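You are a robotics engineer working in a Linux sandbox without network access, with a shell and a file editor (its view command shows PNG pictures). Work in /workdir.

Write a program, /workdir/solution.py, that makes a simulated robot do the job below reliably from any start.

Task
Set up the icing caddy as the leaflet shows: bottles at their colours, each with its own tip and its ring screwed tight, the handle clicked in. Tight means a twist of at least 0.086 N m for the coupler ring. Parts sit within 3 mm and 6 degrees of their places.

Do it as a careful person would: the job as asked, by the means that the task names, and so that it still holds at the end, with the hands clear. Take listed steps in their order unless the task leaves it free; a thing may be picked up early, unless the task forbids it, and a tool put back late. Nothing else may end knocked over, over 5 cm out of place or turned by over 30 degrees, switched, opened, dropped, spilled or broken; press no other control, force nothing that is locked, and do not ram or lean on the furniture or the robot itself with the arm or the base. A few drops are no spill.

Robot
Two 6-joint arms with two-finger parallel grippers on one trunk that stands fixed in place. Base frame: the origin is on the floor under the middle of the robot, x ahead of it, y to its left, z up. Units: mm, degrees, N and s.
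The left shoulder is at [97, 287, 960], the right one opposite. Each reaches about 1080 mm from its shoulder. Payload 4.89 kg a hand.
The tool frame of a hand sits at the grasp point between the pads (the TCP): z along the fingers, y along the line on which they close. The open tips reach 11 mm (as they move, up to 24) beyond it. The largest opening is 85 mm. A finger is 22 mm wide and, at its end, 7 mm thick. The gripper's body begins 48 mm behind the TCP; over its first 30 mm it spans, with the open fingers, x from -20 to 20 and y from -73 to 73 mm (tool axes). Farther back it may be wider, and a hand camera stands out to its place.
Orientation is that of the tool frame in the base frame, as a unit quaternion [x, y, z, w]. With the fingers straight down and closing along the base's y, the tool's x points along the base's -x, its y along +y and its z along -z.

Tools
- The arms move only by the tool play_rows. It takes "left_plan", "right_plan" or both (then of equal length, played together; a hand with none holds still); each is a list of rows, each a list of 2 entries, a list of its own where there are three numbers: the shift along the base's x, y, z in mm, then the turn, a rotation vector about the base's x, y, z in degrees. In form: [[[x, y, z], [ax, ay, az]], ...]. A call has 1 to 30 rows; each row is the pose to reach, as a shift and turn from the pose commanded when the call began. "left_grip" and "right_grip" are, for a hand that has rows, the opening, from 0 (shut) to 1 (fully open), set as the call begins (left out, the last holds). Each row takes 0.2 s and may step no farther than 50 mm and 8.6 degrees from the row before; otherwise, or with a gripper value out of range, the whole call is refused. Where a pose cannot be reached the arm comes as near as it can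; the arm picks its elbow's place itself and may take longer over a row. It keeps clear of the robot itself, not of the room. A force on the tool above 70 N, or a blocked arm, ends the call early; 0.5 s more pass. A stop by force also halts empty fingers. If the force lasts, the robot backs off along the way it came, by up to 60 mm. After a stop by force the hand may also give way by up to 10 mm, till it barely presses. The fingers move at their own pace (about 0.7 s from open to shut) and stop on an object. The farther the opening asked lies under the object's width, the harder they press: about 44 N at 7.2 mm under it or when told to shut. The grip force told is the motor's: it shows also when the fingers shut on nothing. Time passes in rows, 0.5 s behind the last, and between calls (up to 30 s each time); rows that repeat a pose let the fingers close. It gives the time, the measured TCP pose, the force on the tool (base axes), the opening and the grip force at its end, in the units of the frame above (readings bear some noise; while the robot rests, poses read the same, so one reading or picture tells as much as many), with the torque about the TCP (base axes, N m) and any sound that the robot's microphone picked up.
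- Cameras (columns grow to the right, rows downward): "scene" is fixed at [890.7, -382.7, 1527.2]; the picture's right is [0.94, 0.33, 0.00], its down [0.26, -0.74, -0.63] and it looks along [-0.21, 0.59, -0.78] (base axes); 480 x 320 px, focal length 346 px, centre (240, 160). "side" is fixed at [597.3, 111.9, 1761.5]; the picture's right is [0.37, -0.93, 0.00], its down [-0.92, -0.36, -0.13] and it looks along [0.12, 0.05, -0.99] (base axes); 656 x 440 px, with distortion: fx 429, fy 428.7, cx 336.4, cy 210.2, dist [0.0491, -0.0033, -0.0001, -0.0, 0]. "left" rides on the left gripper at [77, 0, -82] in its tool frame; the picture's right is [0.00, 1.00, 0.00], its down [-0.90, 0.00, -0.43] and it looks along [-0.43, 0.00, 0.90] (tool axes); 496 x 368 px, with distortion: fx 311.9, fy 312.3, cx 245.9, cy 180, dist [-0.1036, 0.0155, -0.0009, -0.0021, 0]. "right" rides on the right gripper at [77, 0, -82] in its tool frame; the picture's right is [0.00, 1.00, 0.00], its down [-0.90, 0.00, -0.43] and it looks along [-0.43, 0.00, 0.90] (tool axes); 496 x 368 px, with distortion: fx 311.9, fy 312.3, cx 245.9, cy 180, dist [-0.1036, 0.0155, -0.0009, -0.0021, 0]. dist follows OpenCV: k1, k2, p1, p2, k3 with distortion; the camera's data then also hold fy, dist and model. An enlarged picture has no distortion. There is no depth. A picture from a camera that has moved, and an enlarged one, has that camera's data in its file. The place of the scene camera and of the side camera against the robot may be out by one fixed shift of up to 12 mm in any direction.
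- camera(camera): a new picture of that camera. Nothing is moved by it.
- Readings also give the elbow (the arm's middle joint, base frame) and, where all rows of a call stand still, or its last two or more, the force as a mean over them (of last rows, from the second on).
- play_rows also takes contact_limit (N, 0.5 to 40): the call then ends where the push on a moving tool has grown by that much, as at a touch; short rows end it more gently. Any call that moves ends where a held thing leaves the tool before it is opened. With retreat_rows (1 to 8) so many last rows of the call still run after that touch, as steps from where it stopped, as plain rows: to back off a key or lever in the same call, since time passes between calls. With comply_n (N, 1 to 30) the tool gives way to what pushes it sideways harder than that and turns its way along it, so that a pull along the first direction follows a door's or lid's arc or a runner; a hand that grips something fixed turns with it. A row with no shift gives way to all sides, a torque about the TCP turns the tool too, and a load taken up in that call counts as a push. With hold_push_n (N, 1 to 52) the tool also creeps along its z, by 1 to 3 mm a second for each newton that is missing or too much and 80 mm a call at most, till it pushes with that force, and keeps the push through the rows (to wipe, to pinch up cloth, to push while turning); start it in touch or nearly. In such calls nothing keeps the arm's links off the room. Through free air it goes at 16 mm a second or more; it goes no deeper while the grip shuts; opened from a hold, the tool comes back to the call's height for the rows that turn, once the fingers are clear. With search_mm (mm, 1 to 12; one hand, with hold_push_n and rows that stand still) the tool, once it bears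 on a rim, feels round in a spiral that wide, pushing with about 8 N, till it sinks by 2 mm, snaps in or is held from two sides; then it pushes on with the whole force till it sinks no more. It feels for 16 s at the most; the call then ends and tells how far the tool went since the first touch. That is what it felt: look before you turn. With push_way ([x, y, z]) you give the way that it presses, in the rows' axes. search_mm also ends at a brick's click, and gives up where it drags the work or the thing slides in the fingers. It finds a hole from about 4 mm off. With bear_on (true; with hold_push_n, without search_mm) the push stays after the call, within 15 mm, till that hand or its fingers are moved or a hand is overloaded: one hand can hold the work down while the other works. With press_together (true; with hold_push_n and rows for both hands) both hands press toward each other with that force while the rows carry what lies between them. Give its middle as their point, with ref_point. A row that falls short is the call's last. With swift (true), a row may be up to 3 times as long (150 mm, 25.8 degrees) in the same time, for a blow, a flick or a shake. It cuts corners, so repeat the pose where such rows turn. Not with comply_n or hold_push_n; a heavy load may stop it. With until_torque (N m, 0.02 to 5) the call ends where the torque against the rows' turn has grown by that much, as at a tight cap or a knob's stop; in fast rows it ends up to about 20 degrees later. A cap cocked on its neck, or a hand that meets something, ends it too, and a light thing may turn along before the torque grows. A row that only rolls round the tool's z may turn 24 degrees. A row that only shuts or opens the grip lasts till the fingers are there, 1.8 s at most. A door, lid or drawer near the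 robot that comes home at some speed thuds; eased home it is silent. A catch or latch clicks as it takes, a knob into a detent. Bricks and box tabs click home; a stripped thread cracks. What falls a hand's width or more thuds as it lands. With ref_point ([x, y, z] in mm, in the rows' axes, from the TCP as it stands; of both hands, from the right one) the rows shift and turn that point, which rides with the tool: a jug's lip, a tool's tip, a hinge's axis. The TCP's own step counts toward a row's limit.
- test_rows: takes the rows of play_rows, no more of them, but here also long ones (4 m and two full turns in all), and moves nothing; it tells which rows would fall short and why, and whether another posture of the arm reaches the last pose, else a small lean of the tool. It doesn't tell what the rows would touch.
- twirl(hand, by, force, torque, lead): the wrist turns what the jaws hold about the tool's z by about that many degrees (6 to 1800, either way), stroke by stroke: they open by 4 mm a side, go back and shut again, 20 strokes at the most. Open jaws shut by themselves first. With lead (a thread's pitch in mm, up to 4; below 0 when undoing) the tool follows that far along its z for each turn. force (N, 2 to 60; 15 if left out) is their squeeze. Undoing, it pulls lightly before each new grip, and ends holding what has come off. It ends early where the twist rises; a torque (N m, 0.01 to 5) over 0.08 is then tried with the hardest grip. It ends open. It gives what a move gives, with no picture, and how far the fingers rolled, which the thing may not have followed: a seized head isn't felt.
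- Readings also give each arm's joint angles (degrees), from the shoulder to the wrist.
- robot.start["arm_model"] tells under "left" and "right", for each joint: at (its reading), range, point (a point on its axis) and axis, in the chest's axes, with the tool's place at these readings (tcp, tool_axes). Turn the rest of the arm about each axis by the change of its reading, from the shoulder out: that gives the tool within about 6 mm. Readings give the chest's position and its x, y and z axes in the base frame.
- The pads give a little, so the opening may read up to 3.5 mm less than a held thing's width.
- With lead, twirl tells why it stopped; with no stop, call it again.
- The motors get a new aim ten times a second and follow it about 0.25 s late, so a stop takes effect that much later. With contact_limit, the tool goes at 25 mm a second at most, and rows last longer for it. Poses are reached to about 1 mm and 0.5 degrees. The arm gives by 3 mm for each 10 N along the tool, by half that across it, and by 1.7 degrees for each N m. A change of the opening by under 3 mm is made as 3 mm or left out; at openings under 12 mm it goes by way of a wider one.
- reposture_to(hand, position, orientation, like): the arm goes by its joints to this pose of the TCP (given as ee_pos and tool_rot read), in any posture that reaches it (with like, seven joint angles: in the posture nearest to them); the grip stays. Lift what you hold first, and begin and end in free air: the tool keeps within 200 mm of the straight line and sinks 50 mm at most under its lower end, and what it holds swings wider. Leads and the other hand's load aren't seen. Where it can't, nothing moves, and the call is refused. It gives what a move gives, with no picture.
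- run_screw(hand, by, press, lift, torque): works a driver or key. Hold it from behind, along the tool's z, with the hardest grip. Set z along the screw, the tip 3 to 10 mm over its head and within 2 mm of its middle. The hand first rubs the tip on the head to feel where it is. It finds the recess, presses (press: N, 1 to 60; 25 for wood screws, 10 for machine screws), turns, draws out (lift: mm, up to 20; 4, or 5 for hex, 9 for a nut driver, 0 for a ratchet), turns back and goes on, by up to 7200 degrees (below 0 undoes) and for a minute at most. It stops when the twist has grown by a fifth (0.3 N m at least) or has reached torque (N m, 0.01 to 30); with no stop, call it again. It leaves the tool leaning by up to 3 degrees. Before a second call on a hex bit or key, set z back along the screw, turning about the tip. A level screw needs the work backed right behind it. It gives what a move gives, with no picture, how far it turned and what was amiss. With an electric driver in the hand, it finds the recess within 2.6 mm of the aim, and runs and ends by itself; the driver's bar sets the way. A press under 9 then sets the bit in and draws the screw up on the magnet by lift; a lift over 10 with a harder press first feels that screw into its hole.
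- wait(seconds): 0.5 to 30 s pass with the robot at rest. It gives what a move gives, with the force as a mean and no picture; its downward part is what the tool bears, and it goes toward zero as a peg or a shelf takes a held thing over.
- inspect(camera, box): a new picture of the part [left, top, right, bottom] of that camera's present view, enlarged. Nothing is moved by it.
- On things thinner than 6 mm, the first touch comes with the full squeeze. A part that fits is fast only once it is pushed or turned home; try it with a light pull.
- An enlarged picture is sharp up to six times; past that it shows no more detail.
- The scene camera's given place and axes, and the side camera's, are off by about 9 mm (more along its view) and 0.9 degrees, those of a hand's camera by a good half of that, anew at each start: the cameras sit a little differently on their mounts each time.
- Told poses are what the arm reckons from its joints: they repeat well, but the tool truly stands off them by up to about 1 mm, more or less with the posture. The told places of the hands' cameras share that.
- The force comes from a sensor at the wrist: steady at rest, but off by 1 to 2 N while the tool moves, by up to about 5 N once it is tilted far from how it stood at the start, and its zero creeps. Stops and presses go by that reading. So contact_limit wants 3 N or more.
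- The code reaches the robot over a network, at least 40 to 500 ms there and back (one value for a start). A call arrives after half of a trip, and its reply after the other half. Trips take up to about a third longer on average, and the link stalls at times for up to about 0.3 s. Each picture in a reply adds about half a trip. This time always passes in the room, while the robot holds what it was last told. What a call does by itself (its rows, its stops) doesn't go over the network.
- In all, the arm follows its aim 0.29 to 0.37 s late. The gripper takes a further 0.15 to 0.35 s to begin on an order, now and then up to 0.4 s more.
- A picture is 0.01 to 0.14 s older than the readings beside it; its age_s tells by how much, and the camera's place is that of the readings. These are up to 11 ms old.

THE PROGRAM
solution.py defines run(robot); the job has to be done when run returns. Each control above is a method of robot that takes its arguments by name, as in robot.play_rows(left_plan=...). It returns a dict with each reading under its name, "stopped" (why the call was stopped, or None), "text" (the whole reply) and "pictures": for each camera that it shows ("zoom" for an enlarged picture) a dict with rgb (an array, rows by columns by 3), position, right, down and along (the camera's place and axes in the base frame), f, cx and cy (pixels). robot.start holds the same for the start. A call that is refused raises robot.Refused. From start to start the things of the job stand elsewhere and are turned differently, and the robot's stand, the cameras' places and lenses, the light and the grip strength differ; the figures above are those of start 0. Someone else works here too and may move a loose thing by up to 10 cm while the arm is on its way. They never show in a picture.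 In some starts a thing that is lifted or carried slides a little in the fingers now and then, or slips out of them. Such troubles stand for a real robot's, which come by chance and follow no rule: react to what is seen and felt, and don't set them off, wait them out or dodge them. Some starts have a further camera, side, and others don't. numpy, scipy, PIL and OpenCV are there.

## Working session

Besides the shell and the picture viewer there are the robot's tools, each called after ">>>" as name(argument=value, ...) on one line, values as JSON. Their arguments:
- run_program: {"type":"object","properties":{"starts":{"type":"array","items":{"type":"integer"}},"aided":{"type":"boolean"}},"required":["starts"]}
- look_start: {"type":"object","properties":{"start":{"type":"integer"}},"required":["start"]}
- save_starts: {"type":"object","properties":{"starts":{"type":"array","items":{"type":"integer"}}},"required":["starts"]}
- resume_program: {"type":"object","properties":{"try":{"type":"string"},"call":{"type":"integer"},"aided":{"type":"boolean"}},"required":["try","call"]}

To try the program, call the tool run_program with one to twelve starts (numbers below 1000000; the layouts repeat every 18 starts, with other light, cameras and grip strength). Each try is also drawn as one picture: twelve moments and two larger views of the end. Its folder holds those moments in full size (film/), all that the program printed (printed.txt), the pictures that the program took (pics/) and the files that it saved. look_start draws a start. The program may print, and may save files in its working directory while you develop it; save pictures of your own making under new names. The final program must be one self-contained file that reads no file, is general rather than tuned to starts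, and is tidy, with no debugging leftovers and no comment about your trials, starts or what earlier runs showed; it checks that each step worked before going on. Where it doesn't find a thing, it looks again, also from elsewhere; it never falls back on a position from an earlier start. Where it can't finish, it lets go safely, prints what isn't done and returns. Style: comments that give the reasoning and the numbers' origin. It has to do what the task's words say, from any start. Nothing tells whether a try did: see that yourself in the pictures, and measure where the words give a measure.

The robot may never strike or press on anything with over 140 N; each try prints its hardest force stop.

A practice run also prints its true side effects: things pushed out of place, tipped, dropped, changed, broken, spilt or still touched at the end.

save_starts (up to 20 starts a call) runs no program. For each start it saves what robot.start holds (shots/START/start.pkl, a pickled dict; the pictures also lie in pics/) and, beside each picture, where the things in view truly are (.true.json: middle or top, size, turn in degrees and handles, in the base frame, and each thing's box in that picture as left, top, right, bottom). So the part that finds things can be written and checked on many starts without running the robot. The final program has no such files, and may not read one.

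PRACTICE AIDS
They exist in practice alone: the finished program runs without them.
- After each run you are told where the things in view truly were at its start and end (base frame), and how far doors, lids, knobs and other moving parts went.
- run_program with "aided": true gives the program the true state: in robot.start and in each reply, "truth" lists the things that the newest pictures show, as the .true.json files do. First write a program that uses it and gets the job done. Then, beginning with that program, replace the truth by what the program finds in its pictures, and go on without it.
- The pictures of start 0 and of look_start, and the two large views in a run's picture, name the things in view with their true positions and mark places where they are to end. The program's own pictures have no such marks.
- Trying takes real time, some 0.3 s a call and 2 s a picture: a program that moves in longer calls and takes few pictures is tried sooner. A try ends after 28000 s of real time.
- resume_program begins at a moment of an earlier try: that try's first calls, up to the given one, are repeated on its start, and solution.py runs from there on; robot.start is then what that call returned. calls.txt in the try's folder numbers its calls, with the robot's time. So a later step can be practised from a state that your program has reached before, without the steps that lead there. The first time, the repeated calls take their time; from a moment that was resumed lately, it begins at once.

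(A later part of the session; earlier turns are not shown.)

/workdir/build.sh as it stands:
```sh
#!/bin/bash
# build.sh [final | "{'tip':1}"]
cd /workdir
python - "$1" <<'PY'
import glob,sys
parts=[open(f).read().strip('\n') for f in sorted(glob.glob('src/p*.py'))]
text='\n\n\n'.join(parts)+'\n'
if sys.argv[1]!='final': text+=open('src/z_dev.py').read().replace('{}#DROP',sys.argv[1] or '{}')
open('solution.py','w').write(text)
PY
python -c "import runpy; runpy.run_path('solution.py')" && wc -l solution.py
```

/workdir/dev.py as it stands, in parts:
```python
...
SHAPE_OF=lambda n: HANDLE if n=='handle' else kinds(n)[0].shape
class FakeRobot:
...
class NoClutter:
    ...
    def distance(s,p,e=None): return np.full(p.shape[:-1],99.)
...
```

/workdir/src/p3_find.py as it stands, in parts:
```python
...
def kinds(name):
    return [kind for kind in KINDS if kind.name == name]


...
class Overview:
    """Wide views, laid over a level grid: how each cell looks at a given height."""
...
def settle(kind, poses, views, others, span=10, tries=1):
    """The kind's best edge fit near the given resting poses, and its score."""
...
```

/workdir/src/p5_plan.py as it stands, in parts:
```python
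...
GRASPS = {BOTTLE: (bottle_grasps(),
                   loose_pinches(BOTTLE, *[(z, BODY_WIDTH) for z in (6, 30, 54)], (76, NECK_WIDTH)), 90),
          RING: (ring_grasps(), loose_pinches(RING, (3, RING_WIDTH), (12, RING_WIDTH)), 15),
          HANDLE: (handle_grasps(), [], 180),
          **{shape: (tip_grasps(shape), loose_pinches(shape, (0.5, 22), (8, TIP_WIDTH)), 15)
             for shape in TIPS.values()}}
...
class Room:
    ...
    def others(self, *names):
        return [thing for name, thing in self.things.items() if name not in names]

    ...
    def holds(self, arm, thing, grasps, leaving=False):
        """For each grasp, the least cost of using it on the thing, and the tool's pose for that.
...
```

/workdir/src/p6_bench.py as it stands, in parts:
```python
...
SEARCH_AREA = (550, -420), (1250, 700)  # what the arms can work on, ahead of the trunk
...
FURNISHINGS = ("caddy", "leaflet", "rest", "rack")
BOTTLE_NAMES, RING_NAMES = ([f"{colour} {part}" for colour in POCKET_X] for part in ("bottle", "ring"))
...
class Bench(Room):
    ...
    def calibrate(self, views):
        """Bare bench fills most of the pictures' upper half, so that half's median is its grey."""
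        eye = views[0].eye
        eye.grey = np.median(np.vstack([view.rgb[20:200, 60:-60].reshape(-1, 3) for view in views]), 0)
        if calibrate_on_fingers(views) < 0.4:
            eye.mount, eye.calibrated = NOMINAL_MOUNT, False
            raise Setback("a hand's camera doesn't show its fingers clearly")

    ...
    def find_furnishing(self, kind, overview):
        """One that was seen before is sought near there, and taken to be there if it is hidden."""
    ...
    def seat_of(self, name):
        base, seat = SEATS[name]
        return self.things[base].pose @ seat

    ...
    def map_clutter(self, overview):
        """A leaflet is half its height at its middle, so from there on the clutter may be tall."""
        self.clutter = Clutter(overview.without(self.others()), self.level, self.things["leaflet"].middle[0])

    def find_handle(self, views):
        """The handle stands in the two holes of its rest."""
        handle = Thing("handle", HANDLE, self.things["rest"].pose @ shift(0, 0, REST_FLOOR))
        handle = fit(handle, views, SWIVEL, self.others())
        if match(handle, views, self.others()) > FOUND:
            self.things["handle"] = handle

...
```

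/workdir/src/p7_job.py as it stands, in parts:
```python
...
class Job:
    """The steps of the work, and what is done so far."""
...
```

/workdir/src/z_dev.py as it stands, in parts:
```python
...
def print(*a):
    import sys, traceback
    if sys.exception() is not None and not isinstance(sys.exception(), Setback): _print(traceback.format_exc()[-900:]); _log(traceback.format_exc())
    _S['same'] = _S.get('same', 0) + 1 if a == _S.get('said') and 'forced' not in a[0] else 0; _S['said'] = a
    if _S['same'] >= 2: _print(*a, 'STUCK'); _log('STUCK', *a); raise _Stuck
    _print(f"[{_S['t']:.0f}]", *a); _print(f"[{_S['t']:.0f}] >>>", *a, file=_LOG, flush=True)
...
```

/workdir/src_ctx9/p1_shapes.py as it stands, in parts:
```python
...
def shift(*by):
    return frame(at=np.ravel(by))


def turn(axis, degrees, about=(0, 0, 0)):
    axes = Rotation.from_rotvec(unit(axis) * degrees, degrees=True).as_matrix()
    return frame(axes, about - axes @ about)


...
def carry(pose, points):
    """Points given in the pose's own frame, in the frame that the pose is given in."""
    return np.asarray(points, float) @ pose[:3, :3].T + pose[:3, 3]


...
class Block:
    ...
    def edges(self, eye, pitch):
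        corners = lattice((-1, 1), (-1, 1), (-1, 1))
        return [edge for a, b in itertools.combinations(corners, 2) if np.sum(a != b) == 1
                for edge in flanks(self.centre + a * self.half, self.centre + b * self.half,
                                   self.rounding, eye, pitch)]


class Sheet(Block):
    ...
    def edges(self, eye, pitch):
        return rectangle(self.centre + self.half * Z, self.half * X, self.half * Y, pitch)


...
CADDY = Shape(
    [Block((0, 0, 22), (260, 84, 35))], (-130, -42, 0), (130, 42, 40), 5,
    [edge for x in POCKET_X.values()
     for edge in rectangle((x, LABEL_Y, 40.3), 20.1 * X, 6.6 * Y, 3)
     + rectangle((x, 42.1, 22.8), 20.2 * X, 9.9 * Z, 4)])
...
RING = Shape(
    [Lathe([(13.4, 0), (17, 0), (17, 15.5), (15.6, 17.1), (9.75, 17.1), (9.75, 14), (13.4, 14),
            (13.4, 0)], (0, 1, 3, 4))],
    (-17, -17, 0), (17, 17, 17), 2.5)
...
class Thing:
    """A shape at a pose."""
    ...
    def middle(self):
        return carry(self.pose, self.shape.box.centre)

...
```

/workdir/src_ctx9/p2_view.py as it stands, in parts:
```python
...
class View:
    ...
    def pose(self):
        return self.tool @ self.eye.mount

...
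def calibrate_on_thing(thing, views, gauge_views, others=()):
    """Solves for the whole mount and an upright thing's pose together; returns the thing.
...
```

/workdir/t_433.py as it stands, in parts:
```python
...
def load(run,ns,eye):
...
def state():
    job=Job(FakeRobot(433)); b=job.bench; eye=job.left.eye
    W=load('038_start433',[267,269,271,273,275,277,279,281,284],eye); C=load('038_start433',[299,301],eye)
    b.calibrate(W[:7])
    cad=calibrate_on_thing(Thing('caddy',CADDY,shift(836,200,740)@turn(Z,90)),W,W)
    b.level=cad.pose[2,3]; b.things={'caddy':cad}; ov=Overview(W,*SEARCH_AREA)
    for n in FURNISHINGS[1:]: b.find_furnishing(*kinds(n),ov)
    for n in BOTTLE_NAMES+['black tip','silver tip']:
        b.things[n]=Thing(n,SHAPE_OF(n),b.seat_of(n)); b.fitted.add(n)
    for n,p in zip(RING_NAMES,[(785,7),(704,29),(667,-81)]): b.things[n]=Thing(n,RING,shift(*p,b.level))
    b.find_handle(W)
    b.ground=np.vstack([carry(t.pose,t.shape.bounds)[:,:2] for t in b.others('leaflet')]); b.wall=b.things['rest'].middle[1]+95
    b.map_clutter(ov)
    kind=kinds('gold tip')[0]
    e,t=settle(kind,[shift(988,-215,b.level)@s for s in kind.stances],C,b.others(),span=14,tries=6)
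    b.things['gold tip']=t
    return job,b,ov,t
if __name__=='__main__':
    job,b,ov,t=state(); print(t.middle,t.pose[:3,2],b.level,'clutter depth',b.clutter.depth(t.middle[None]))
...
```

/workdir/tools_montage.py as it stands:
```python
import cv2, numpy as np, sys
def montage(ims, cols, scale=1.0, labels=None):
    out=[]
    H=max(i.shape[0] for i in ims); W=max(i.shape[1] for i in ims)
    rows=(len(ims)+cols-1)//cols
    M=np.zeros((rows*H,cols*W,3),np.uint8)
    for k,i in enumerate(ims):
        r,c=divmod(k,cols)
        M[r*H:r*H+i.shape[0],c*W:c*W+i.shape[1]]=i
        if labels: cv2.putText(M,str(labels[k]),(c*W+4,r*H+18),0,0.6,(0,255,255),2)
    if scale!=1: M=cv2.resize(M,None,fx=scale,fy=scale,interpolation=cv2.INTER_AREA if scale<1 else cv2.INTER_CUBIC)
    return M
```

>>> run_program(starts=[468,477,481,482,486,479], aided=true)

```text
start 468: the program ran to its end; ended at 920 s after 353 calls; force stops 0; side effects: none; picture: runs/041_start468/film.png
truly, at the start (base frame, mm): pink icing bottle middle [739.0, 322.0, 785.0], turned -54.0 degrees; silver icing tip middle [941.0, -16.0, 767.0], turned -35.0 degrees; green icing bottle middle [731.0, 402.0, 785.0], turned -45.0 degrees; gold icing tip middle [884.0, -117.0, 757.0], turned 41.0 degrees; blue icing bottle middle [954.0, 318.0, 785.0], turned -95.0 degrees; black icing tip middle [971.0, 83.0, 747.0], turned -106.0 degrees; coupler ring middle [672.0, -6.0, 748.0], turned -88.0 degrees; coupler ring middle [707.0, 48.0, 748.0], turned -90.0 degrees; coupler ring middle [704.0, -101.0, 748.0], turned 177.0 degrees; caddy handle middle [863.0, 487.0, 819.0], turned 1.0 degrees; glass storage jar middle [419.0, 661.0, 1030.0], turned 9.0 degrees; lid middle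 [419.0, 661.0, 1115.0], turned 9.0 degrees; icing caddy middle [836.0, 200.0, 760.0], turned -90.0 degrees; tape spool middle [808.0, -372.0, 825.0], turned 155.0 degrees; empty core middle [808.0, -372.0, 824.0], turned 108.0 degrees
truly, at the end (base frame, mm): pink icing bottle middle [836.0, 266.0, 797.0], turned -89.0 degrees; silver icing tip middle [835.0, 265.0, 851.0], turned -66.0 degrees; green icing bottle middle [836.0, 199.0, 797.0], turned -180.0 degrees; gold icing tip middle [1063.0, -109.0, 748.0], turned -82.0 degrees; blue icing bottle middle [836.0, 133.0, 797.0], turned -90.0 degrees; black icing tip middle [836.0, 133.0, 851.0], turned -90.0 degrees; coupler ring middle [672.0, -6.0, 748.0], turned -88.0 degrees; coupler ring middle [707.0, 48.0, 748.0], turned -90.0 degrees; coupler ring middle [704.0, -101.0, 748.0], turned 177.0 degrees; caddy handle middle [863.0, 487.0, 819.0], turned 1.0 degrees; nozzle stand middle [923.0, 23.0, 751.0], turned -87.0 degrees; icing caddy middle [836.0, 200.0, 760.0], turned -90.0 degrees; leaflet middle [1098.0, 232.0, 873.0], turned -89.0 degrees; tape spool middle [808.0, -372.0, 825.0], turned 155.0 degrees; empty core middle [808.0, -372.0, 824.0], turned 108.0 degrees
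[320] Setback: forced drop.
[700] Setback: no hand can get at the gold tip.
[808] Setback: no hand can get at the gold tip.
Setback: no hand can get at the gold tip. STUCK

start 477: the program ran to its end; ended at 1332 s after 501 calls; force stops 0; side effects: none; picture: runs/041_start477/film.png
truly, at the start (base frame, mm): pink icing bottle middle [730.0, 385.0, 785.0], turned -78.0 degrees; silver icing tip middle [729.0, 119.0, 757.0], turned 16.0 degrees; green icing bottle middle [676.0, 283.0, 785.0], turned 66.0 degrees; gold icing tip middle [908.0, -99.0, 767.0], turned -23.0 degrees; blue icing bottle middle [869.0, 398.0, 785.0], turned -105.0 degrees; black icing tip middle [901.0, 23.0, 767.0], turned -83.0 degrees; coupler ring middle [690.0, -2.0, 748.0], turned 9.0 degrees; coupler ring middle [832.0, -73.0, 748.0], turned -76.0 degrees; coupler ring middle [720.0, -92.0, 748.0], turned 10.0 degrees; caddy handle middle [798.0, 471.0, 819.0], turned -1.0 degrees; glass storage jar middle [419.0, 661.0, 1030.0], turned 9.0 degrees; golden syrup bottle middle [278.0, 633.0, 1031.0], turned -1.0 degrees; tape spool middle [808.0, -372.0, 825.0], turned 155.0 degrees; empty core middle [808.0, -372.0, 824.0], turned 108.0 degrees; handle rest middle [798.0, 471.0, 757.0], turned -91.0 degrees; wide tape dispenser middle [776.0, -389.0, 797.0], turned -90.0 degrees
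truly, at the end (base frame, mm): pink icing bottle middle [837.0, 265.0, 797.0], turned 180.0 degrees; silver icing tip middle [837.0, 265.0, 851.0], turned 14.0 degrees; green icing bottle middle [837.0, 199.0, 797.0], turned 0.0 degrees; gold icing tip middle [837.0, 199.0, 851.0], turned 119.0 degrees; blue icing bottle middle [836.0, 134.0, 797.0], turned -180.0 degrees; black icing tip middle [836.0, 134.0, 851.0], turned -10.0 degrees; coupler ring middle [690.0, -2.0, 748.0], turned 9.0 degrees; coupler ring middle [832.0, -73.0, 748.0], turned -76.0 degrees; coupler ring middle [720.0, -92.0, 748.0], turned 10.0 degrees; caddy handle middle [798.0, 471.0, 819.0], turned -1.0 degrees; glass storage jar middle [419.0, 661.0, 1030.0], turned 9.0 degrees; golden syrup bottle middle [278.0, 633.0, 1031.0], turned -1.0 degrees
[318] Setback: forced drop.
[546] Setback: the gold tip isn't where it was.
[656] Setback: no hand can get at the gold tip.
[975] Setback: forced drop.
[1332] Not done: blue ring, pink ring, green ring, handle.

start 481: the program ran to its end; ended at 1713 s after 614 calls; force stops 0; side effects: none; picture: runs/041_start481/film.png
truly, at the start (base frame, mm): pink icing bottle middle [881.0, 376.0, 785.0], turned -118.0 degrees; silver icing tip middle [744.0, -32.0, 747.0], turned 102.0 degrees; green icing bottle middle [744.0, 343.0, 785.0], turned 118.0 degrees; gold icing tip middle [913.0, -75.0, 757.0], turned -100.0 degrees; blue icing bottle middle [922.0, 216.0, 785.0], turned -23.0 degrees; black icing tip middle [770.0, 39.0, 767.0], turned 66.0 degrees; coupler ring middle [705.0, 192.0, 748.0], turned 178.0 degrees; coupler ring middle [691.0, 18.0, 748.0], turned 64.0 degrees; coupler ring middle [673.0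, -65.0, 748.0], turned 3.0 degrees; caddy handle middle [842.0, 478.0, 819.0], turned 5.0 degrees; glass storage jar middle [419.0, 661.0, 1030.0], turned 9.0 degrees; nozzle stand middle [797.0, -26.0, 751.0], turned -85.0 degrees
truly, at the end (base frame, mm): pink icing bottle middle [837.0, 266.0, 797.0], turned 180.0 degrees; silver icing tip middle [836.0, 266.0, 851.0], turned -45.0 degrees; green icing bottle middle [837.0, 200.0, 797.0], turned 0.0 degrees; gold icing tip middle [1010.0, -340.0, 757.0], turned -139.0 degrees; blue icing bottle middle [836.0, 134.0, 797.0], turned 0.0 degrees; black icing tip middle [836.0, 134.0, 851.0], turned 66.0 degrees; coupler ring middle [705.0, 192.0, 748.0], turned 178.0 degrees; coupler ring middle [691.0, 18.0, 748.0], turned 64.0 degrees; coupler ring middle [673.0, -65.0, 748.0], turned 3.0 degrees; caddy handle middle [842.0, 478.0, 819.0], turned 5.0 degrees; handle rest middle [842.0, 478.0, 757.0], turned -85.0 degrees; icing caddy middle [836.0, 200.0, 760.0], turned -90.0 degrees; leaflet middle [1069.0, 164.0, 873.0], turned -89.0 degrees
[315] Setback: forced drop.
[1154] Setback: the gold tip isn't in sight.
[1426] Setback: the gold tip isn't in sight.
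Setback: the gold tip isn't in sight. STUCK

start 482: the program ran to its end; ended at 921 s after 370 calls; force stops 0; side effects: none; picture: runs/041_start482/film.png
truly, at the start (base frame, mm): pink icing bottle middle [748.0, 376.0, 785.0], turned -147.0 degrees; silver icing tip middle [757.0, -77.0, 757.0], turned 9.0 degrees; green icing bottle middle [671.0, 295.0, 785.0], turned 117.0 degrees; gold icing tip middle [815.0, -162.0, 757.0], turned -180.0 degrees; blue icing bottle middle [835.0, 383.0, 785.0], turned -54.0 degrees; black icing tip middle [914.0, 92.0, 757.0], turned -141.0 degrees; coupler ring middle [681.0, 92.0, 748.0], turned -62.0 degrees; coupler ring middle [654.0, -80.0, 748.0], turned 91.0 degrees; coupler ring middle [671.0, 19.0, 748.0], turned 128.0 degrees; caddy handle middle [835.0, 487.0, 819.0], turned -4.0 degrees; glass storage jar middle [419.0, 661.0, 1030.0], turned 9.0 degrees; lid middle [419.0, 661.0, 1115.0], turned 9.0 degrees
truly, at the end (base frame, mm): pink icing bottle middle [836.0, 266.0, 797.0], turned 180.0 degrees; silver icing tip middle [836.0, 267.0, 851.0], turned 40.0 degrees; green icing bottle middle [837.0, 200.0, 797.0], turned 0.0 degrees; gold icing tip middle [836.0, 200.0, 851.0], turned -135.0 degrees; blue icing bottle middle [837.0, 134.0, 797.0], turned -90.0 degrees; black icing tip middle [836.0, 134.0, 851.0], turned -172.0 degrees; coupler ring middle [681.0, 92.0, 748.0], turned -62.0 degrees; coupler ring middle [654.0, -80.0, 748.0], turned 91.0 degrees; coupler ring middle [671.0, 19.0, 748.0], turned 128.0 degrees; caddy handle middle [835.0, 487.0, 819.0], turned -4.0 degrees; lid middle [419.0, 661.0, 1115.0], turned 9.0 degrees; glass storage jar middle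 [419.0, 661.0, 1030.0], turned 9.0 degrees
[319] Setback: forced drop.
[494] Setback: forced drop.
[921] Not done: blue ring, pink ring, green ring, handle.

start 486: the program ran to its end; ended at 992 s after 379 calls; force stops 0; side effects: none; picture: runs/041_start486/film.png
truly, at the start (base frame, mm): pink icing bottle middle [739.0, 322.0, 785.0], turned -54.0 degrees; silver icing tip middle [941.0, -16.0, 767.0], turned -35.0 degrees; green icing bottle middle [731.0, 402.0, 785.0], turned -45.0 degrees; gold icing tip middle [884.0, -117.0, 757.0], turned 41.0 degrees; blue icing bottle middle [954.0, 318.0, 785.0], turned -95.0 degrees; black icing tip middle [971.0, 83.0, 747.0], turned -106.0 degrees; coupler ring middle [672.0, -6.0, 748.0], turned -88.0 degrees; coupler ring middle [707.0, 48.0, 748.0], turned -90.0 degrees; coupler ring middle [704.0, -101.0, 748.0], turned 177.0 degrees; caddy handle middle [863.0, 487.0, 819.0], turned 1.0 degrees; glass storage jar middle [419.0, 661.0, 1030.0], turned 9.0 degrees; golden syrup bottle middle [278.0, 633.0, 1031.0], turned -1.0 degrees; tape spool middle [808.0, -372.0, 825.0], turned 155.0 degrees; empty core middle [808.0, -372.0, 824.0], turned 108.0 degrees; wide tape dispenser middle [776.0, -389.0, 797.0], turned -90.0 degrees; tape spool middle [808.0, -450.0, 825.0], turned 155.0 degrees
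truly, at the end (base frame, mm): pink icing bottle middle [835.0, 266.0, 797.0], turned -90.0 degrees; silver icing tip middle [835.0, 266.0, 851.0], turned -67.0 degrees; green icing bottle middle [836.0, 200.0, 797.0], turned 180.0 degrees; gold icing tip middle [1060.0, -153.0, 748.0], turned -48.0 degrees; blue icing bottle middle [836.0, 134.0, 797.0], turned -90.0 degrees; black icing tip middle [836.0, 134.0, 851.0], turned -89.0 degrees; coupler ring middle [672.0, -6.0, 748.0], turned -88.0 degrees; coupler ring middle [707.0, 48.0, 748.0], turned -90.0 degrees; coupler ring middle [704.0, -101.0, 748.0], turned 177.0 degrees; caddy handle middle [863.0, 487.0, 819.0], turned 1.0 degrees; nozzle stand middle [923.0, 23.0, 751.0], turned -87.0 degrees; tape spool middle [808.0, -372.0, 825.0], turned 155.0 degrees; empty core middle [808.0, -372.0, 824.0], turned 108.0 degrees; icing caddy middle [836.0, 200.0, 760.0], turned -90.0 degrees; tape spool middle [808.0, -450.0, 825.0], turned 155.0 degrees; empty core middle [808.0, -450.0, 824.0], turned 108.0 degrees
[382] Setback: forced drop.
[771] Setback: no hand can get at the gold tip.
[880] Setback: no hand can get at the gold tip.
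Setback: no hand can get at the gold tip. STUCK

start 479: the program ran to its end; ended at 1025 s after 405 calls; force stops 0; side effects: none; picture: runs/041_start479/film.png
truly, at the start (base frame, mm): pink icing bottle middle [818.0, 386.0, 785.0], turned -115.0 degrees; silver icing tip middle [803.0, 31.0, 757.0], turned -57.0 degrees; green icing bottle middle [671.0, 237.0, 785.0], turned -162.0 degrees; gold icing tip middle [920.0, -5.0, 757.0], turned 27.0 degrees; blue icing bottle middle [930.0, 282.0, 785.0], turned -127.0 degrees; black icing tip middle [928.0, 80.0, 757.0], turned -179.0 degrees; coupler ring middle [717.0, 82.0, 748.0], turned 2.0 degrees; coupler ring middle [727.0, -61.0, 748.0], turned -97.0 degrees; coupler ring middle [758.0, -128.0, 748.0], turned -110.0 degrees; caddy handle middle [901.0, 467.0, 819.0], turned -2.0 degrees; glass storage jar middle [419.0, 661.0, 1030.0], turned 9.0 degrees; golden syrup bottle middle [278.0, 633.0, 1031.0], turned -1.0 degrees; tape spool middle [808.0, -372.0, 825.0], turned 155.0 degrees; empty core middle [808.0, -372.0, 824.0], turned 108.0 degrees; wide tape dispenser middle [776.0, -389.0, 797.0], turned -90.0 degrees; nozzle stand middle [856.0, -25.0, 751.0], turned -90.0 degrees
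truly, at the end (base frame, mm): pink icing bottle middle [837.0, 266.0, 797.0], turned 180.0 degrees; silver icing tip middle [837.0, 266.0, 851.0], turned -87.0 degrees; green icing bottle middle [836.0, 201.0, 797.0], turned 90.0 degrees; gold icing tip middle [836.0, 201.0, 851.0], turned -164.0 degrees; blue icing bottle middle [837.0, 133.0, 797.0], turned -90.0 degrees; black icing tip middle [837.0, 133.0, 851.0], turned 148.0 degrees; coupler ring middle [717.0, 82.0, 748.0], turned 2.0 degrees; coupler ring middle [727.0, -61.0, 748.0], turned -97.0 degrees; coupler ring middle [757.0, -129.0, 748.0], turned -110.0 degrees; caddy handle middle [901.0, 467.0, 819.0], turned -2.0 degrees; glass storage jar middle [419.0, 661.0, 1030.0], turned 9.0 degrees; golden syrup bottle middle [278.0, 633.0, 1031.0], turned -1.0 degrees
[309] Setback: forced drop.
[704] Setback: the right arm was stopped: stopped in row 8 (right hand): the held thing left the tool; the commanded pose is now the measured one.
[864] Setback: the left arm was stopped: stopped in row 8 (left hand): the held thing left the tool; the commanded pose is now the measured one.
[1025] Not done: blue ring, pink ring, green ring, handle.
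```

```bash
cd /workdir && grep -c "leant\|blocked" runs/041_*/log.txt; for r in runs/041_*; do echo "== $r"; grep "TAKE gold\|PLANTED\|met something" $r/log.txt | cut -c1-130; grep -o "gold tip \[[^]]*\]\( tilt [0-9]*\)\?$\|gold tip \[[^]]*\]\( tilt [0-9]*\)\?;" $r/log.txt | tr '\n' ' '; echo; done
```

```text
runs/041_start468/log.txt:0
runs/041_start477/log.txt:0
runs/041_start479/log.txt:0
runs/041_start481/log.txt:0
runs/041_start482/log.txt:0
runs/041_start486/log.txt:0
== runs/041_start468
[294] TAKE gold tip right cost 0.9 open 32 lean 12 yaw 15 -> lean 12 yaw -15 [ 965.1 -215.2  740.1]
[317] PLANTED [ 965.1 -215.2  740.1]
gold tip [ 884. -118.  757.]; gold tip [1063. -109.  749.] tilt 99; gold tip [1063. -109.  749.] tilt 99 gold tip [1063. -109.  749.] tilt 99 gold tip [1063. -109.  749.] tilt 99 
== runs/041_start477
[294] TAKE gold tip right cost 4.1 open 32 lean 12 yaw 90 -> lean 12 yaw 0 [ 973.2 -164.3  740.9]
[314] PLANTED [ 973.2 -164.3  740.9]
[530] TAKE gold tip right cost 25.1 open 32 lean 20 yaw -15 -> lean 20 yaw 30 [818.    8.  740.9]
[764] TAKE gold tip right cost 27.5 open 32 lean 12 yaw -60 -> lean 12 yaw 15 [ 778.  -104.   740.9]
[936] TAKE gold tip right cost 0.9 open 32 lean 12 yaw 15 -> lean 12 yaw 0 [ 971.9 -167.9  740.9]
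[971] PLANTED [ 971.9 -167.9  740.9]
[1115] TAKE gold tip right cost 45.6 open 48 lean 24 yaw -11 -> lean 6 yaw 5 [662.  196.8 752.1]
[1282] TAKE gold tip left cost 8.3 open 32 lean 59 yaw -86 -> lean 40 yaw 16 [837.6 199.1 835. ]
gold tip [909. -99. 768.]; gold tip [ 999. -218.  758.]; gold tip [ 972. -267.  758.] gold tip [ 972. -267.  758.] gold tip [ 780. -105.  758.] gold tip [965. -88. 749.] tilt 99 gold tip [664. 181. 749.] tilt 99 
== runs/041_start479
[288] TAKE gold tip right cost 1.5 open 32 lean 12 yaw 30 -> lean 12 yaw -0 [ 974.4 -165.1  740. ]
[306] PLANTED [ 974.4 -165.1  740. ]
[509] TAKE gold tip right cost 38.0 open 30 lean 12 yaw -110 -> lean 12 yaw 0 [806.8 -68.  751.2]
[667] TAKE gold tip right cost 9.2 open 30 lean 12 yaw 179 -> lean 12 yaw 0 [ 971.7 -180.   751.2]
[822] TAKE gold tip left cost 28.5 open 30 lean 20 yaw -127 -> lean 59 yaw -135 [765.9   7.9 743.8]
[974] TAKE gold tip left cost 11.1 open 32 lean 49 yaw 53 -> lean 50 yaw 0 [836.6 200.9 833.5]
gold tip [921.  -5. 757.]; gold tip [ 973. -173.  748.] tilt 99; gold tip [792. -68. 748.] tilt 99 gold tip [718. -94. 748.] tilt 99 gold tip [ 692. -130.  748.] tilt 99 
== runs/041_start481
[290] TAKE gold tip right cost 0.8 open 32 lean 12 yaw 15 -> lean 12 yaw -15 [ 962.8 -207.4  740. ]
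[312] PLANTED [ 962.8 -207.4  740. ]
gold tip [913. -75. 757.]; 
== runs/041_start482
[288] TAKE gold tip right cost 1.4 open 32 lean 12 yaw -45 -> lean 12 yaw -0 [ 981.1 -187.3  740. ]
[315] PLANTED [ 981.1 -187.3  740. ]
[450] TAKE gold tip right cost 13.6 open 48 lean 12 yaw -98 -> lean 12 yaw 0 [ 945.1 -196.6  751.2]
[491] PLANTED [ 945.1 -179.9  740. ]
[705] TAKE gold tip right cost 37.8 open 30 lean 0 yaw 87 -> lean 0 yaw 45 [634.1 188.1 751.2]
[870] TAKE gold tip left cost 8.4 open 32 lean 59 yaw 47 -> lean 40 yaw 1 [837.3 200.3 834.2]
gold tip [ 815. -162.  757.]; gold tip [ 824. -164.  748.] tilt 99; gold tip [ 945. -188.  748.] tilt 99; gold tip [646. 202. 748.] tilt 99 
== runs/041_start486
[355] TAKE gold tip right cost 1.6 open 32 lean 20 yaw 15 -> lean 20 yaw -30 [ 994.8 -223.   739.7]
[379] PLANTED [ 994.8 -223.   739.7]
gold tip [ 884. -117.  757.]; gold tip [1060. -153.  748.] tilt 99; gold tip [1060. -153.  748.] tilt 99 gold tip [1060. -153.  748.] tilt 99 gold tip [1060. -153.  748.] tilt 99 
```

```bash
cd /workdir && ./build.sh final && cp -r src src_ctx9b && cp solution.py sol_042.py && awk 'length>110' solution.py | wc -l && grep -c "DEV ONLY\|_log\|pickle\|truth" solution.py; grep -n -i "trial\|earlier run\|start [0-9]" solution.py
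```

```text
2106 solution.py
0
0
```

>>> run_program(starts=[504,505,506,507,508,509])

```text
start 504: the program ran to its end; ended at 1235 s after 551 calls; force stops 0; side effects: none; picture: runs/042_start504/film.png
truly, at the start (base frame, mm): pink icing bottle middle [739.0, 322.0, 785.0], turned -54.0 degrees; silver icing tip middle [941.0, -16.0, 767.0], turned -35.0 degrees; green icing bottle middle [731.0, 402.0, 785.0], turned -45.0 degrees; gold icing tip middle [884.0, -117.0, 757.0], turned 41.0 degrees; blue icing bottle middle [954.0, 318.0, 785.0], turned -95.0 degrees; black icing tip middle [971.0, 83.0, 747.0], turned -106.0 degrees; coupler ring middle [672.0, -6.0, 748.0], turned -88.0 degrees; coupler ring middle [707.0, 48.0, 748.0], turned -90.0 degrees; coupler ring middle [704.0, -101.0, 748.0], turned 177.0 degrees; caddy handle middle [863.0, 487.0, 819.0], turned 1.0 degrees; lid middle [419.0, 661.0, 1115.0], turned 9.0 degrees; glass storage jar middle [419.0, 661.0, 1030.0], turned 9.0 degrees; golden syrup bottle middle [278.0, 633.0, 1031.0], turned -1.0 degrees; tape spool middle [808.0, -372.0, 825.0], turned 155.0 degrees; empty core middle [808.0, -372.0, 824.0], turned 108.0 degrees; handle rest middle [863.0, 487.0, 757.0], turned -89.0 degrees
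truly, at the end (base frame, mm): pink icing bottle middle [836.0, 266.0, 797.0], turned -90.0 degrees; silver icing tip middle [836.0, 266.0, 851.0], turned -73.0 degrees; green icing bottle middle [836.0, 200.0, 797.0], turned -180.0 degrees; gold icing tip middle [836.0, 200.0, 851.0], turned 85.0 degrees; blue icing bottle middle [836.0, 134.0, 797.0], turned -90.0 degrees; black icing tip middle [836.0, 134.0, 851.0], turned -60.0 degrees; coupler ring middle [836.0, 200.0, 830.0], turned -126.0 degrees; coupler ring middle [836.0, 266.0, 830.0], turned -156.0 degrees; coupler ring middle [836.0, 134.0, 830.0], turned -129.0 degrees; caddy handle middle [836.0, 200.0, 836.0], turned -90.0 degrees; lid middle [419.0, 661.0, 1115.0], turned 9.0 degrees; glass storage jar middle [419.0, 661.0, 1030.0], turned 9.0 degrees; golden syrup bottle middle [278.0, 633.0, 1031.0], turned -1.0 degrees
The ring on the blue bottle is tight, at 0.17 N m.
The ring on the pink bottle is tight, at 0.20 N m.
The ring on the green bottle is tight, at 0.19 N m.
The caddy is set up.

start 505: the program ran to its end; ended at 2087 s after 863 calls; force stops 0; side effects: none; picture: runs/042_start505/film.png
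truly, at the start (base frame, mm): pink icing bottle middle [846.0, 372.0, 785.0], turned 104.0 degrees; silver icing tip middle [973.0, 75.0, 757.0], turned 96.0 degrees; green icing bottle middle [747.0, 357.0, 785.0], turned -132.0 degrees; gold icing tip middle [1017.0, -40.0, 757.0], turned -146.0 degrees; blue icing bottle middle [946.0, 310.0, 785.0], turned 79.0 degrees; black icing tip middle [925.0, 161.0, 757.0], turned -38.0 degrees; coupler ring middle [785.0, 7.0, 748.0], turned -118.0 degrees; coupler ring middle [704.0, 29.0, 748.0], turned -10.0 degrees; coupler ring middle [667.0, -81.0, 748.0], turned -114.0 degrees; caddy handle middle [824.0, 447.0, 819.0], turned 2.0 degrees; glass storage jar middle [419.0, 661.0, 1030.0], turned 9.0 degrees; golden syrup bottle middle [278.0, 633.0, 1031.0], turned -1.0 degrees; tape spool middle [808.0, -372.0, 825.0], turned 155.0 degrees; empty core middle [808.0, -372.0, 824.0], turned 108.0 degrees; wide tape dispenser middle [776.0, -389.0, 797.0], turned -90.0 degrees; tape spool middle [808.0, -450.0, 825.0], turned 155.0 degrees
truly, at the end (base frame, mm): pink icing bottle middle [835.0, 266.0, 797.0], turned 1.0 degrees; silver icing tip middle [835.0, 265.0, 851.0], turned 86.0 degrees; green icing bottle middle [835.0, 200.0, 797.0], turned -179.0 degrees; gold icing tip middle [836.0, 200.0, 851.0], turned 90.0 degrees; blue icing bottle middle [836.0, 134.0, 797.0], turned 90.0 degrees; black icing tip middle [836.0, 134.0, 851.0], turned -42.0 degrees; coupler ring middle [836.0, 134.0, 830.0], turned -100.0 degrees; coupler ring middle [835.0, 266.0, 830.0], turned -32.0 degrees; coupler ring middle [835.0, 200.0, 830.0], turned -146.0 degrees; caddy handle middle [835.0, 200.0, 836.0],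 turned -90.0 degrees; glass storage jar middle [419.0, 661.0, 1030.0], turned 9.0 degrees
Setback: the left arm was stopped: stopped in row 5 (left hand): the held thing left the tool; the commanded pose is now the measured one.
Setback: the left arm was stopped: stopped in row 4 (left hand): the held thing left the tool; the commanded pose is now the measured one.
Setback: the fingers didn't close on the gold tip.
The ring on the blue bottle is tight, at 0.16 N m.
The ring on the pink bottle is tight, at 0.16 N m.
The ring on the green bottle is tight, at 0.20 N m.
The caddy is set up.

start 506: the program ran to its end; ended at 2934 s after 1072 calls; force stops 0; side effects: none; picture: runs/042_start506/film.png
truly, at the start (base frame, mm): pink icing bottle middle [766.0, 373.0, 785.0], turned -60.0 degrees; silver icing tip middle [728.0, 66.0, 757.0], turned -107.0 degrees; green icing bottle middle [788.0, 476.0, 785.0], turned -70.0 degrees; gold icing tip middle [982.0, -26.0, 748.0], turned 51.0 degrees; blue icing bottle middle [982.0, 451.0, 785.0], turned -63.0 degrees; black icing tip middle [945.0, 100.0, 767.0], turned 155.0 degrees; coupler ring middle [758.0, 248.0, 748.0], turned 155.0 degrees; coupler ring middle [754.0, 170.0, 748.0], turned 175.0 degrees; coupler ring middle [793.0, 3.0, 748.0], turned -142.0 degrees; caddy handle middle [867.0, 579.0, 819.0], turned -5.0 degrees; tape spool middle [858.0, -272.0, 825.0], turned 155.0 degrees; empty core middle [858.0, -272.0, 824.0], turned 108.0 degrees
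truly, at the end (base frame, mm): pink icing bottle middle [887.0, 366.0, 797.0], turned -90.0 degrees; silver icing tip middle [886.0, 366.0, 851.0], turned -95.0 degrees; green icing bottle middle [887.0, 300.0, 797.0], turned 0.0 degrees; gold icing tip middle [903.0, 152.0, 748.0], turned 106.0 degrees; blue icing bottle middle [887.0, 233.0, 797.0], turned -90.0 degrees; black icing tip middle [887.0, 233.0, 851.0], turned 100.0 degrees; coupler ring middle [758.0, 248.0, 748.0], turned 155.0 degrees; coupler ring middle [754.0, 170.0, 748.0], turned 175.0 degrees; coupler ring middle [793.0, 3.0, 748.0], turned -142.0 degrees; caddy handle middle [867.0, 579.0, 819.0], turned -5.0 degrees; glass storage jar middle [469.0, 761.0, 1030.0], turned 9.0 degrees
Setback: the left arm was stopped: stopped in row 6 (left hand): the held thing left the tool; the commanded pose is now the measured one.
Setback: the gold tip slipped out of the fingers.
Setback: no hand can get at the gold tip.
Setback: no hand can get at the gold tip.
Setback: no hand can get at the gold tip.
Setback: no hand can get at the gold tip.
Setback: no hand can get at the gold tip.
Setback: no hand can get at the gold tip.
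Setback: no hand can get at the gold tip.
Setback: no hand can get at the gold tip.
Setback: no hand can get at the gold tip.
Setback: no hand can get at the gold tip.
Setback: no hand can get at the gold tip.
Setback: no hand can get at the gold tip.
Setback: no hand can get at the gold tip.
Setback: no hand can get at the gold tip.
Setback: no hand can get at the gold tip.
Setback: no hand can get at the gold tip.
Setback: no hand can get at the gold tip.
Setback: no hand can get at the gold tip.
Setback: no hand can get at the gold tip.
Setback: no hand can get at the gold tip.
Setback: no hand can get at the gold tip.
Setback: no hand can get at the gold tip.
Not done: gold tip, blue ring, pink ring, green ring, handle.

start 507: the program ran to its end; ended at 1222 s after 552 calls; force stops 0; side effects: none; picture: runs/042_start507/film.png
truly, at the start (base frame, mm): pink icing bottle middle [825.0, 374.0, 785.0], turned -2.0 degrees; silver icing tip middle [987.0, -42.0, 767.0], turned -86.0 degrees; green icing bottle middle [823.0, 201.0, 785.0], turned -173.0 degrees; gold icing tip middle [921.0, -132.0, 757.0], turned -44.0 degrees; blue icing bottle middle [965.0, 385.0, 785.0], turned -48.0 degrees; black icing tip middle [983.0, 8.0, 767.0], turned -86.0 degrees; coupler ring middle [846.0, 73.0, 748.0], turned -100.0 degrees; coupler ring middle [882.0, -21.0, 748.0], turned -72.0 degrees; coupler ring middle [781.0, -80.0, 748.0], turned -165.0 degrees; caddy handle middle [966.0, 473.0, 819.0], turned 2.0 degrees; glass storage jar middle [519.0, 661.0, 1030.0], turned 9.0 degrees; lid middle [519.0, 661.0, 1115.0], turned 9.0 degrees; golden syrup bottle middle [378.0, 633.0, 1031.0], turned -1.0 degrees; tape spool middle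 [908.0, -372.0, 825.0], turned 155.0 degrees; nozzle stand middle [987.0, -42.0, 751.0], turned -86.0 degrees; empty core middle [908.0, -372.0, 824.0], turned 108.0 degrees
truly, at the end (base frame, mm): pink icing bottle middle [936.0, 265.0, 797.0], turned -90.0 degrees; silver icing tip middle [935.0, 265.0, 851.0], turned -70.0 degrees; green icing bottle middle [935.0, 199.0, 797.0], turned 90.0 degrees; gold icing tip middle [936.0, 199.0, 851.0], turned -28.0 degrees; blue icing bottle middle [935.0, 132.0, 797.0], turned -89.0 degrees; black icing tip middle [935.0, 132.0, 851.0], turned -72.0 degrees; coupler ring middle [936.0, 265.0, 830.0], turned -106.0 degrees; coupler ring middle [935.0, 199.0, 830.0], turned -126.0 degrees; coupler ring middle [935.0, 132.0, 830.0], turned -126.0 degrees; caddy handle middle [935.0, 199.0, 836.0], turned -90.0 degrees; golden syrup bottle middle [378.0, 633.0, 1031.0], turned -1.0 degrees; lid middle [519.0, 661.0, 1115.0], turned 9.0 degrees; glass storage jar middle [519.0, 661.0, 1030.0], turned 9.0 degrees
Setback: the blue bottle slipped out of the fingers.
The ring on the blue bottle is tight, at 0.16 N m.
The ring on the pink bottle is tight, at 0.16 N m.
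The ring on the green bottle is tight, at 0.16 N m.
The caddy is set up.

start 508: the program ran to its end; ended at 2272 s after 926 calls; force stops 0; side effects: none; picture: runs/042_start508/film.png
truly, at the start (base frame, mm): pink icing bottle middle [859.0, 442.0, 785.0], turned -115.0 degrees; silver icing tip middle [844.0, 25.0, 767.0], turned -93.0 degrees; green icing bottle middle [678.0, 342.0, 785.0], turned 125.0 degrees; gold icing tip middle [928.0, 12.0, 757.0], turned 25.0 degrees; blue icing bottle middle [1030.0, 441.0, 785.0], turned 154.0 degrees; black icing tip middle [908.0, 180.0, 757.0], turned 11.0 degrees; coupler ring middle [686.0, 122.0, 748.0], turned -82.0 degrees; coupler ring middle [742.0, 33.0, 748.0], turned 21.0 degrees; coupler ring middle [666.0, -23.0, 748.0], turned 56.0 degrees; caddy handle middle [809.0, 531.0, 819.0], turned 5.0 degrees; glass storage jar middle [419.0, 711.0, 1030.0], turned 9.0 degrees; tape spool middle [808.0, -322.0, 825.0], turned 155.0 degrees; empty core middle [808.0, -322.0, 824.0], turned 108.0 degrees
truly, at the end (base frame, mm): pink icing bottle middle [835.0, 316.0, 797.0], turned -179.0 degrees; silver icing tip middle [835.0, 316.0, 851.0], turned -120.0 degrees; green icing bottle middle [835.0, 250.0, 797.0], turned 1.0 degrees; gold icing tip middle [835.0, 251.0, 851.0], turned 105.0 degrees; blue icing bottle middle [835.0, 184.0, 797.0], turned 1.0 degrees; black icing tip middle [836.0, 184.0, 851.0], turned -33.0 degrees; coupler ring middle [835.0, 184.0, 830.0], turned -59.0 degrees; coupler ring middle [835.0, 250.0, 830.0], turned 83.0 degrees; coupler ring middle [835.0, 316.0, 830.0], turned 50.0 degrees; caddy handle middle [835.0, 250.0, 836.0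], turned -90.0 degrees; glass storage jar middle [419.0, 711.0, 1030.0], turned 9.0 degrees
Setback: the left arm was stopped: stopped in row 13 (left hand): the held thing left the tool; the commanded pose is now the measured one.
Setback: the blue bottle didn't go into its place.
Setback: the left arm was stopped: stopped in row 6 (left hand): the held thing left the tool; the commanded pose is now the measured one.
Setback: the left arm was stopped: stopped in row 5 (left hand): the held thing left the tool; the commanded pose is now the measured one.
The ring on the blue bottle is tight, at 0.23 N m.
Setback: the pink ring isn't where it was.
The ring on the pink bottle is tight, at 0.20 N m.
The ring on the green bottle is tight, at 0.18 N m.
The caddy is set up.

start 509: the program ran to its end; ended at 1338 s after 595 calls; force stops 0; side effects: none; picture: runs/042_start509/film.png
truly, at the start (base frame, mm): pink icing bottle middle [807.0, 484.0, 785.0], turned 42.0 degrees; silver icing tip middle [749.0, 48.0, 757.0], turned -153.0 degrees; green icing bottle middle [684.0, 376.0, 785.0], turned 145.0 degrees; gold icing tip middle [790.0, -43.0, 757.0], turned 152.0 degrees; blue icing bottle middle [894.0, 499.0, 785.0], turned -106.0 degrees; black icing tip middle [783.0, 103.0, 757.0], turned -53.0 degrees; coupler ring middle [741.0, 193.0, 748.0], turned 96.0 degrees; coupler ring middle [661.0, 166.0, 748.0], turned -53.0 degrees; coupler ring middle [736.0, -13.0, 748.0], turned 96.0 degrees; caddy handle middle [834.0, 584.0, 819.0], turned 5.0 degrees; golden syrup bottle middle [278.0, 733.0, 1031.0], turned -1.0 degrees
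truly, at the end (base frame, mm): pink icing bottle middle [836.0, 366.0, 797.0], turned 0.0 degrees; silver icing tip middle [836.0, 366.0, 851.0], turned -125.0 degrees; green icing bottle middle [835.0, 300.0, 797.0], turned -90.0 degrees; gold icing tip middle [835.0, 300.0, 851.0], turned -149.0 degrees; blue icing bottle middle [835.0, 234.0, 797.0], turned -180.0 degrees; black icing tip middle [835.0, 234.0, 851.0], turned -70.0 degrees; coupler ring middle [836.0, 366.0, 830.0], turned 133.0 degrees; coupler ring middle [835.0, 234.0, 830.0], turned -75.0 degrees; coupler ring middle [835.0, 300.0, 830.0], turned 178.0 degrees; caddy handle middle [835.0, 300.0, 836.0], turned -90.0 degrees; glass storage jar middle [419.0, 761.0, 1030.0], turned 9.0 degrees; golden syrup bottle middle [278.0, 733.0, 1031.0], turned -1.0 degrees
Setback: the blue bottle slipped out of the fingers.
Setback: the left arm was stopped: stopped in row 10 (left hand): the held thing left the tool; the commanded pose is now the measured one.
The ring on the blue bottle is tight, at 0.20 N m.
The ring on the pink bottle is tight, at 0.17 N m.
The ring on the green bottle is tight, at 0.21 N m.
The caddy is set up.
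```

```bash
cd /workdir && ls runs/042_start506/pics | grep png | awk -F_ '$1>=215 && $1<=400' | sed 's/.png//' | tr '\n' ' '
```

```text
215_zoom 216_zoom 218_zoom 229_zoom 230_zoom 231_zoom 241_zoom 242_zoom 245_zoom 255_zoom 261_left 263_left 265_left 267_left 269_left 271_left 274_left 276_left 278_left 281_zoom 283_zoom 285_zoom 287_zoom 289_zoom 291_zoom 294_zoom 296_zoom 298_zoom 300_zoom 302_zoom 304_zoom 307_left 310_left 312_left 314_left 316_left 318_left 320_left 322_left 324_left 327_zoom 329_zoom 331_zoom 333_zoom 335_zoom 337_zoom 340_zoom 342_zoom 345_left 347_left 349_left 351_left 353_left 355_left 357_left 359_left 363_left 365_zoom 367_zoom 369_zoom 372_zoom 374_zoom 376_zoom 378_zoom 380_zoom 383_left 385_left 387_left 390_left 392_left 394_left 396_left 398_left 400_left 
```

View /workdir/runs/042_start506/film.png

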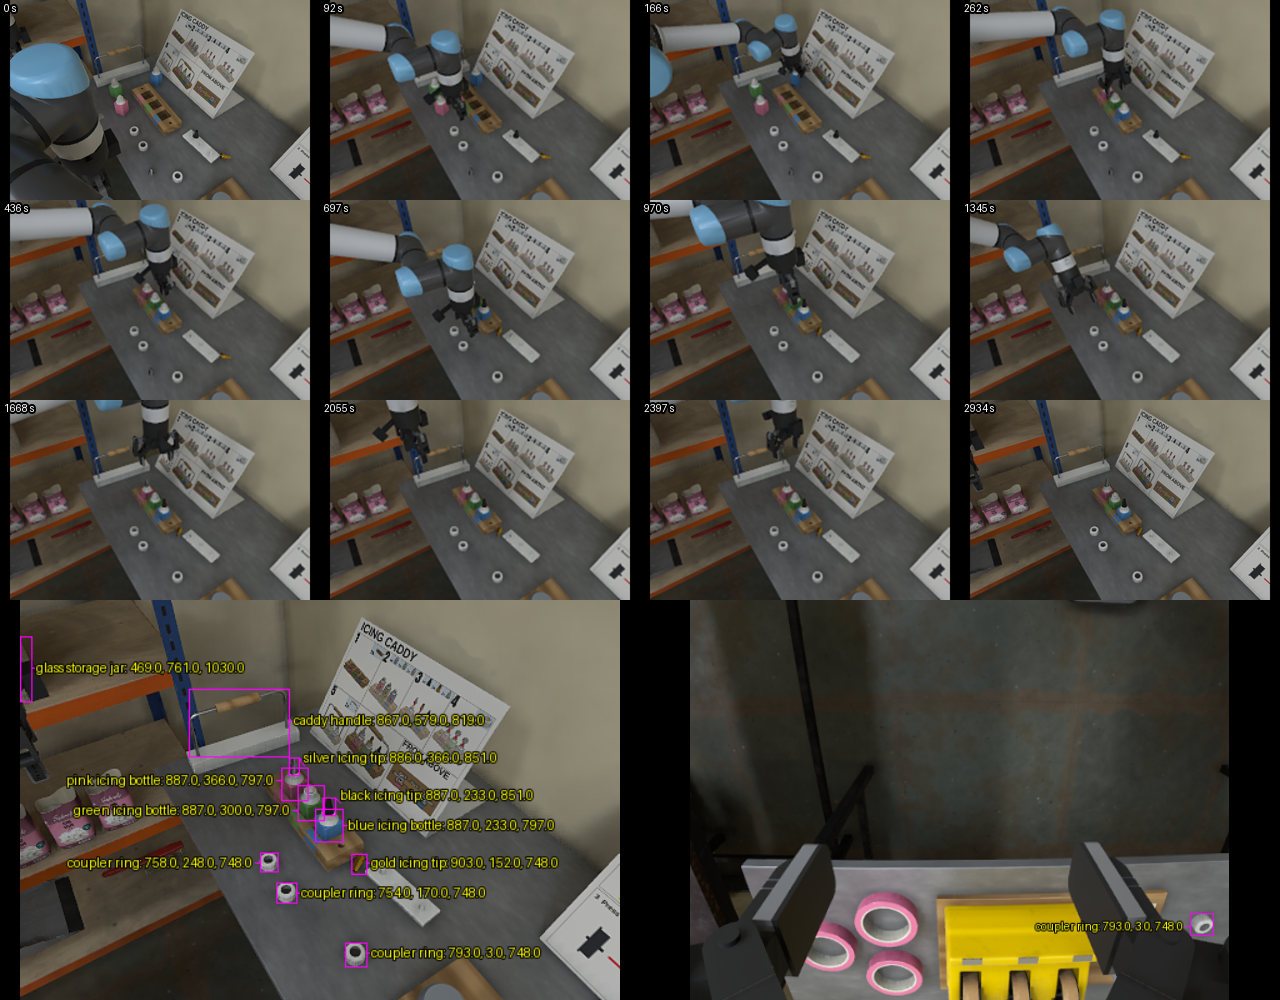

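```bash
cd /workdir && python - <<'E'
from tools_montage import *
r='runs/042_start506/pics/'
n=['229_zoom','230_zoom','241_zoom','245_zoom','255_zoom','267_left','298_zoom','300_zoom','302_zoom','304_zoom','340_zoom','342_zoom']
cv2.imwrite('v/a.png',montage([cv2.resize(cv2.imread(r+x+'.png'),(496,369)) for x in n],4,0.72,n))
E
cat > t_506.py <<'E'
from t_433 import *
def state506():
    job=Job(FakeRobot(506)); b=job.bench; eye=job.left.eye; R='042_start506'
    W=load(R,[307,310,312,314,316,318,320,322,324],eye); C=load(R,[340,342],eye)
    b.calibrate(W[:7])
    cad=calibrate_on_thing(Thing('caddy',CADDY,shift(887,300,740)@turn(Z,90)),W,W)
    b.level=cad.pose[2,3]; b.things={'caddy':cad}; ov=Overview(W,*SEARCH_AREA)
    for n in FURNISHINGS[1:]: b.find_furnishing(*kinds(n),ov)
    for n in BOTTLE_NAMES+['black tip','silver tip']:
        b.things[n]=Thing(n,SHAPE_OF(n),b.seat_of(n)); b.fitted.add(n)
    for n,p in zip(RING_NAMES,[(758,248),(754,170),(793,3)]): b.things[n]=Thing(n,RING,shift(*p,b.level))
    b.find_handle(W)
    b.ground=np.vstack([carry(t.pose,t.shape.bounds)[:,:2] for t in b.others('leaflet')]); b.wall=b.things['rest'].middle[1]+95
    b.map_clutter(ov)
    kind=kinds('gold tip')[0]
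    e,t=settle(kind,[shift(903,152,b.level)@s for s in kind.stances],C,b.others(),span=14,tries=6)
    b.things['gold tip']=t
    return job,b,ov,t
if __name__=='__main__':
    job,b,ov,t=state506(); print(t.middle,t.pose[:3,3],t.pose[:3,2],b.level)
    for n in ('caddy','rack'): print(n,b.things[n].middle,b.things[n].pose[:3,0],b.things[n].shape.box.half,'gap',b.things[n].distance(carry(t.pose,t.shape.edges(1000*X)[0])).min())
    allthings=dict(b.things)
    for drop in (None,'caddy','rack','blue bottle'):
        b.things={k:v for k,v in allthings.items() if k!=drop}
        for arm in (job.left,job.right):
            print('without',drop,arm.side,[int(np.isfinite(b.holds(arm,t,GRASPS[t.shape][k])[0]).sum()) for k in (0,1)])
E
python t_506.py
```

```text
[902.56 150.56 748.39] [916.78 159.46 751.19] [-0.84 -0.52 -0.16] 739.928365790877
caddy [886.18 298.96 759.93] [0. 1. 0.] [130.  42.  20.] gap -0.09438782963556491
rack [937.14  59.08 750.93] [-0.13  0.99  0.  ] [75. 24. 11.] gap 11.799432143482097
without None left [0, 0]
without None right [0, 0]
without caddy left [12, 22]
without caddy right [0, 0]
without rack left [0, 0]
without rack right [0, 0]
without blue bottle left [0, 0]
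without blue bottle right [0, 0]
```

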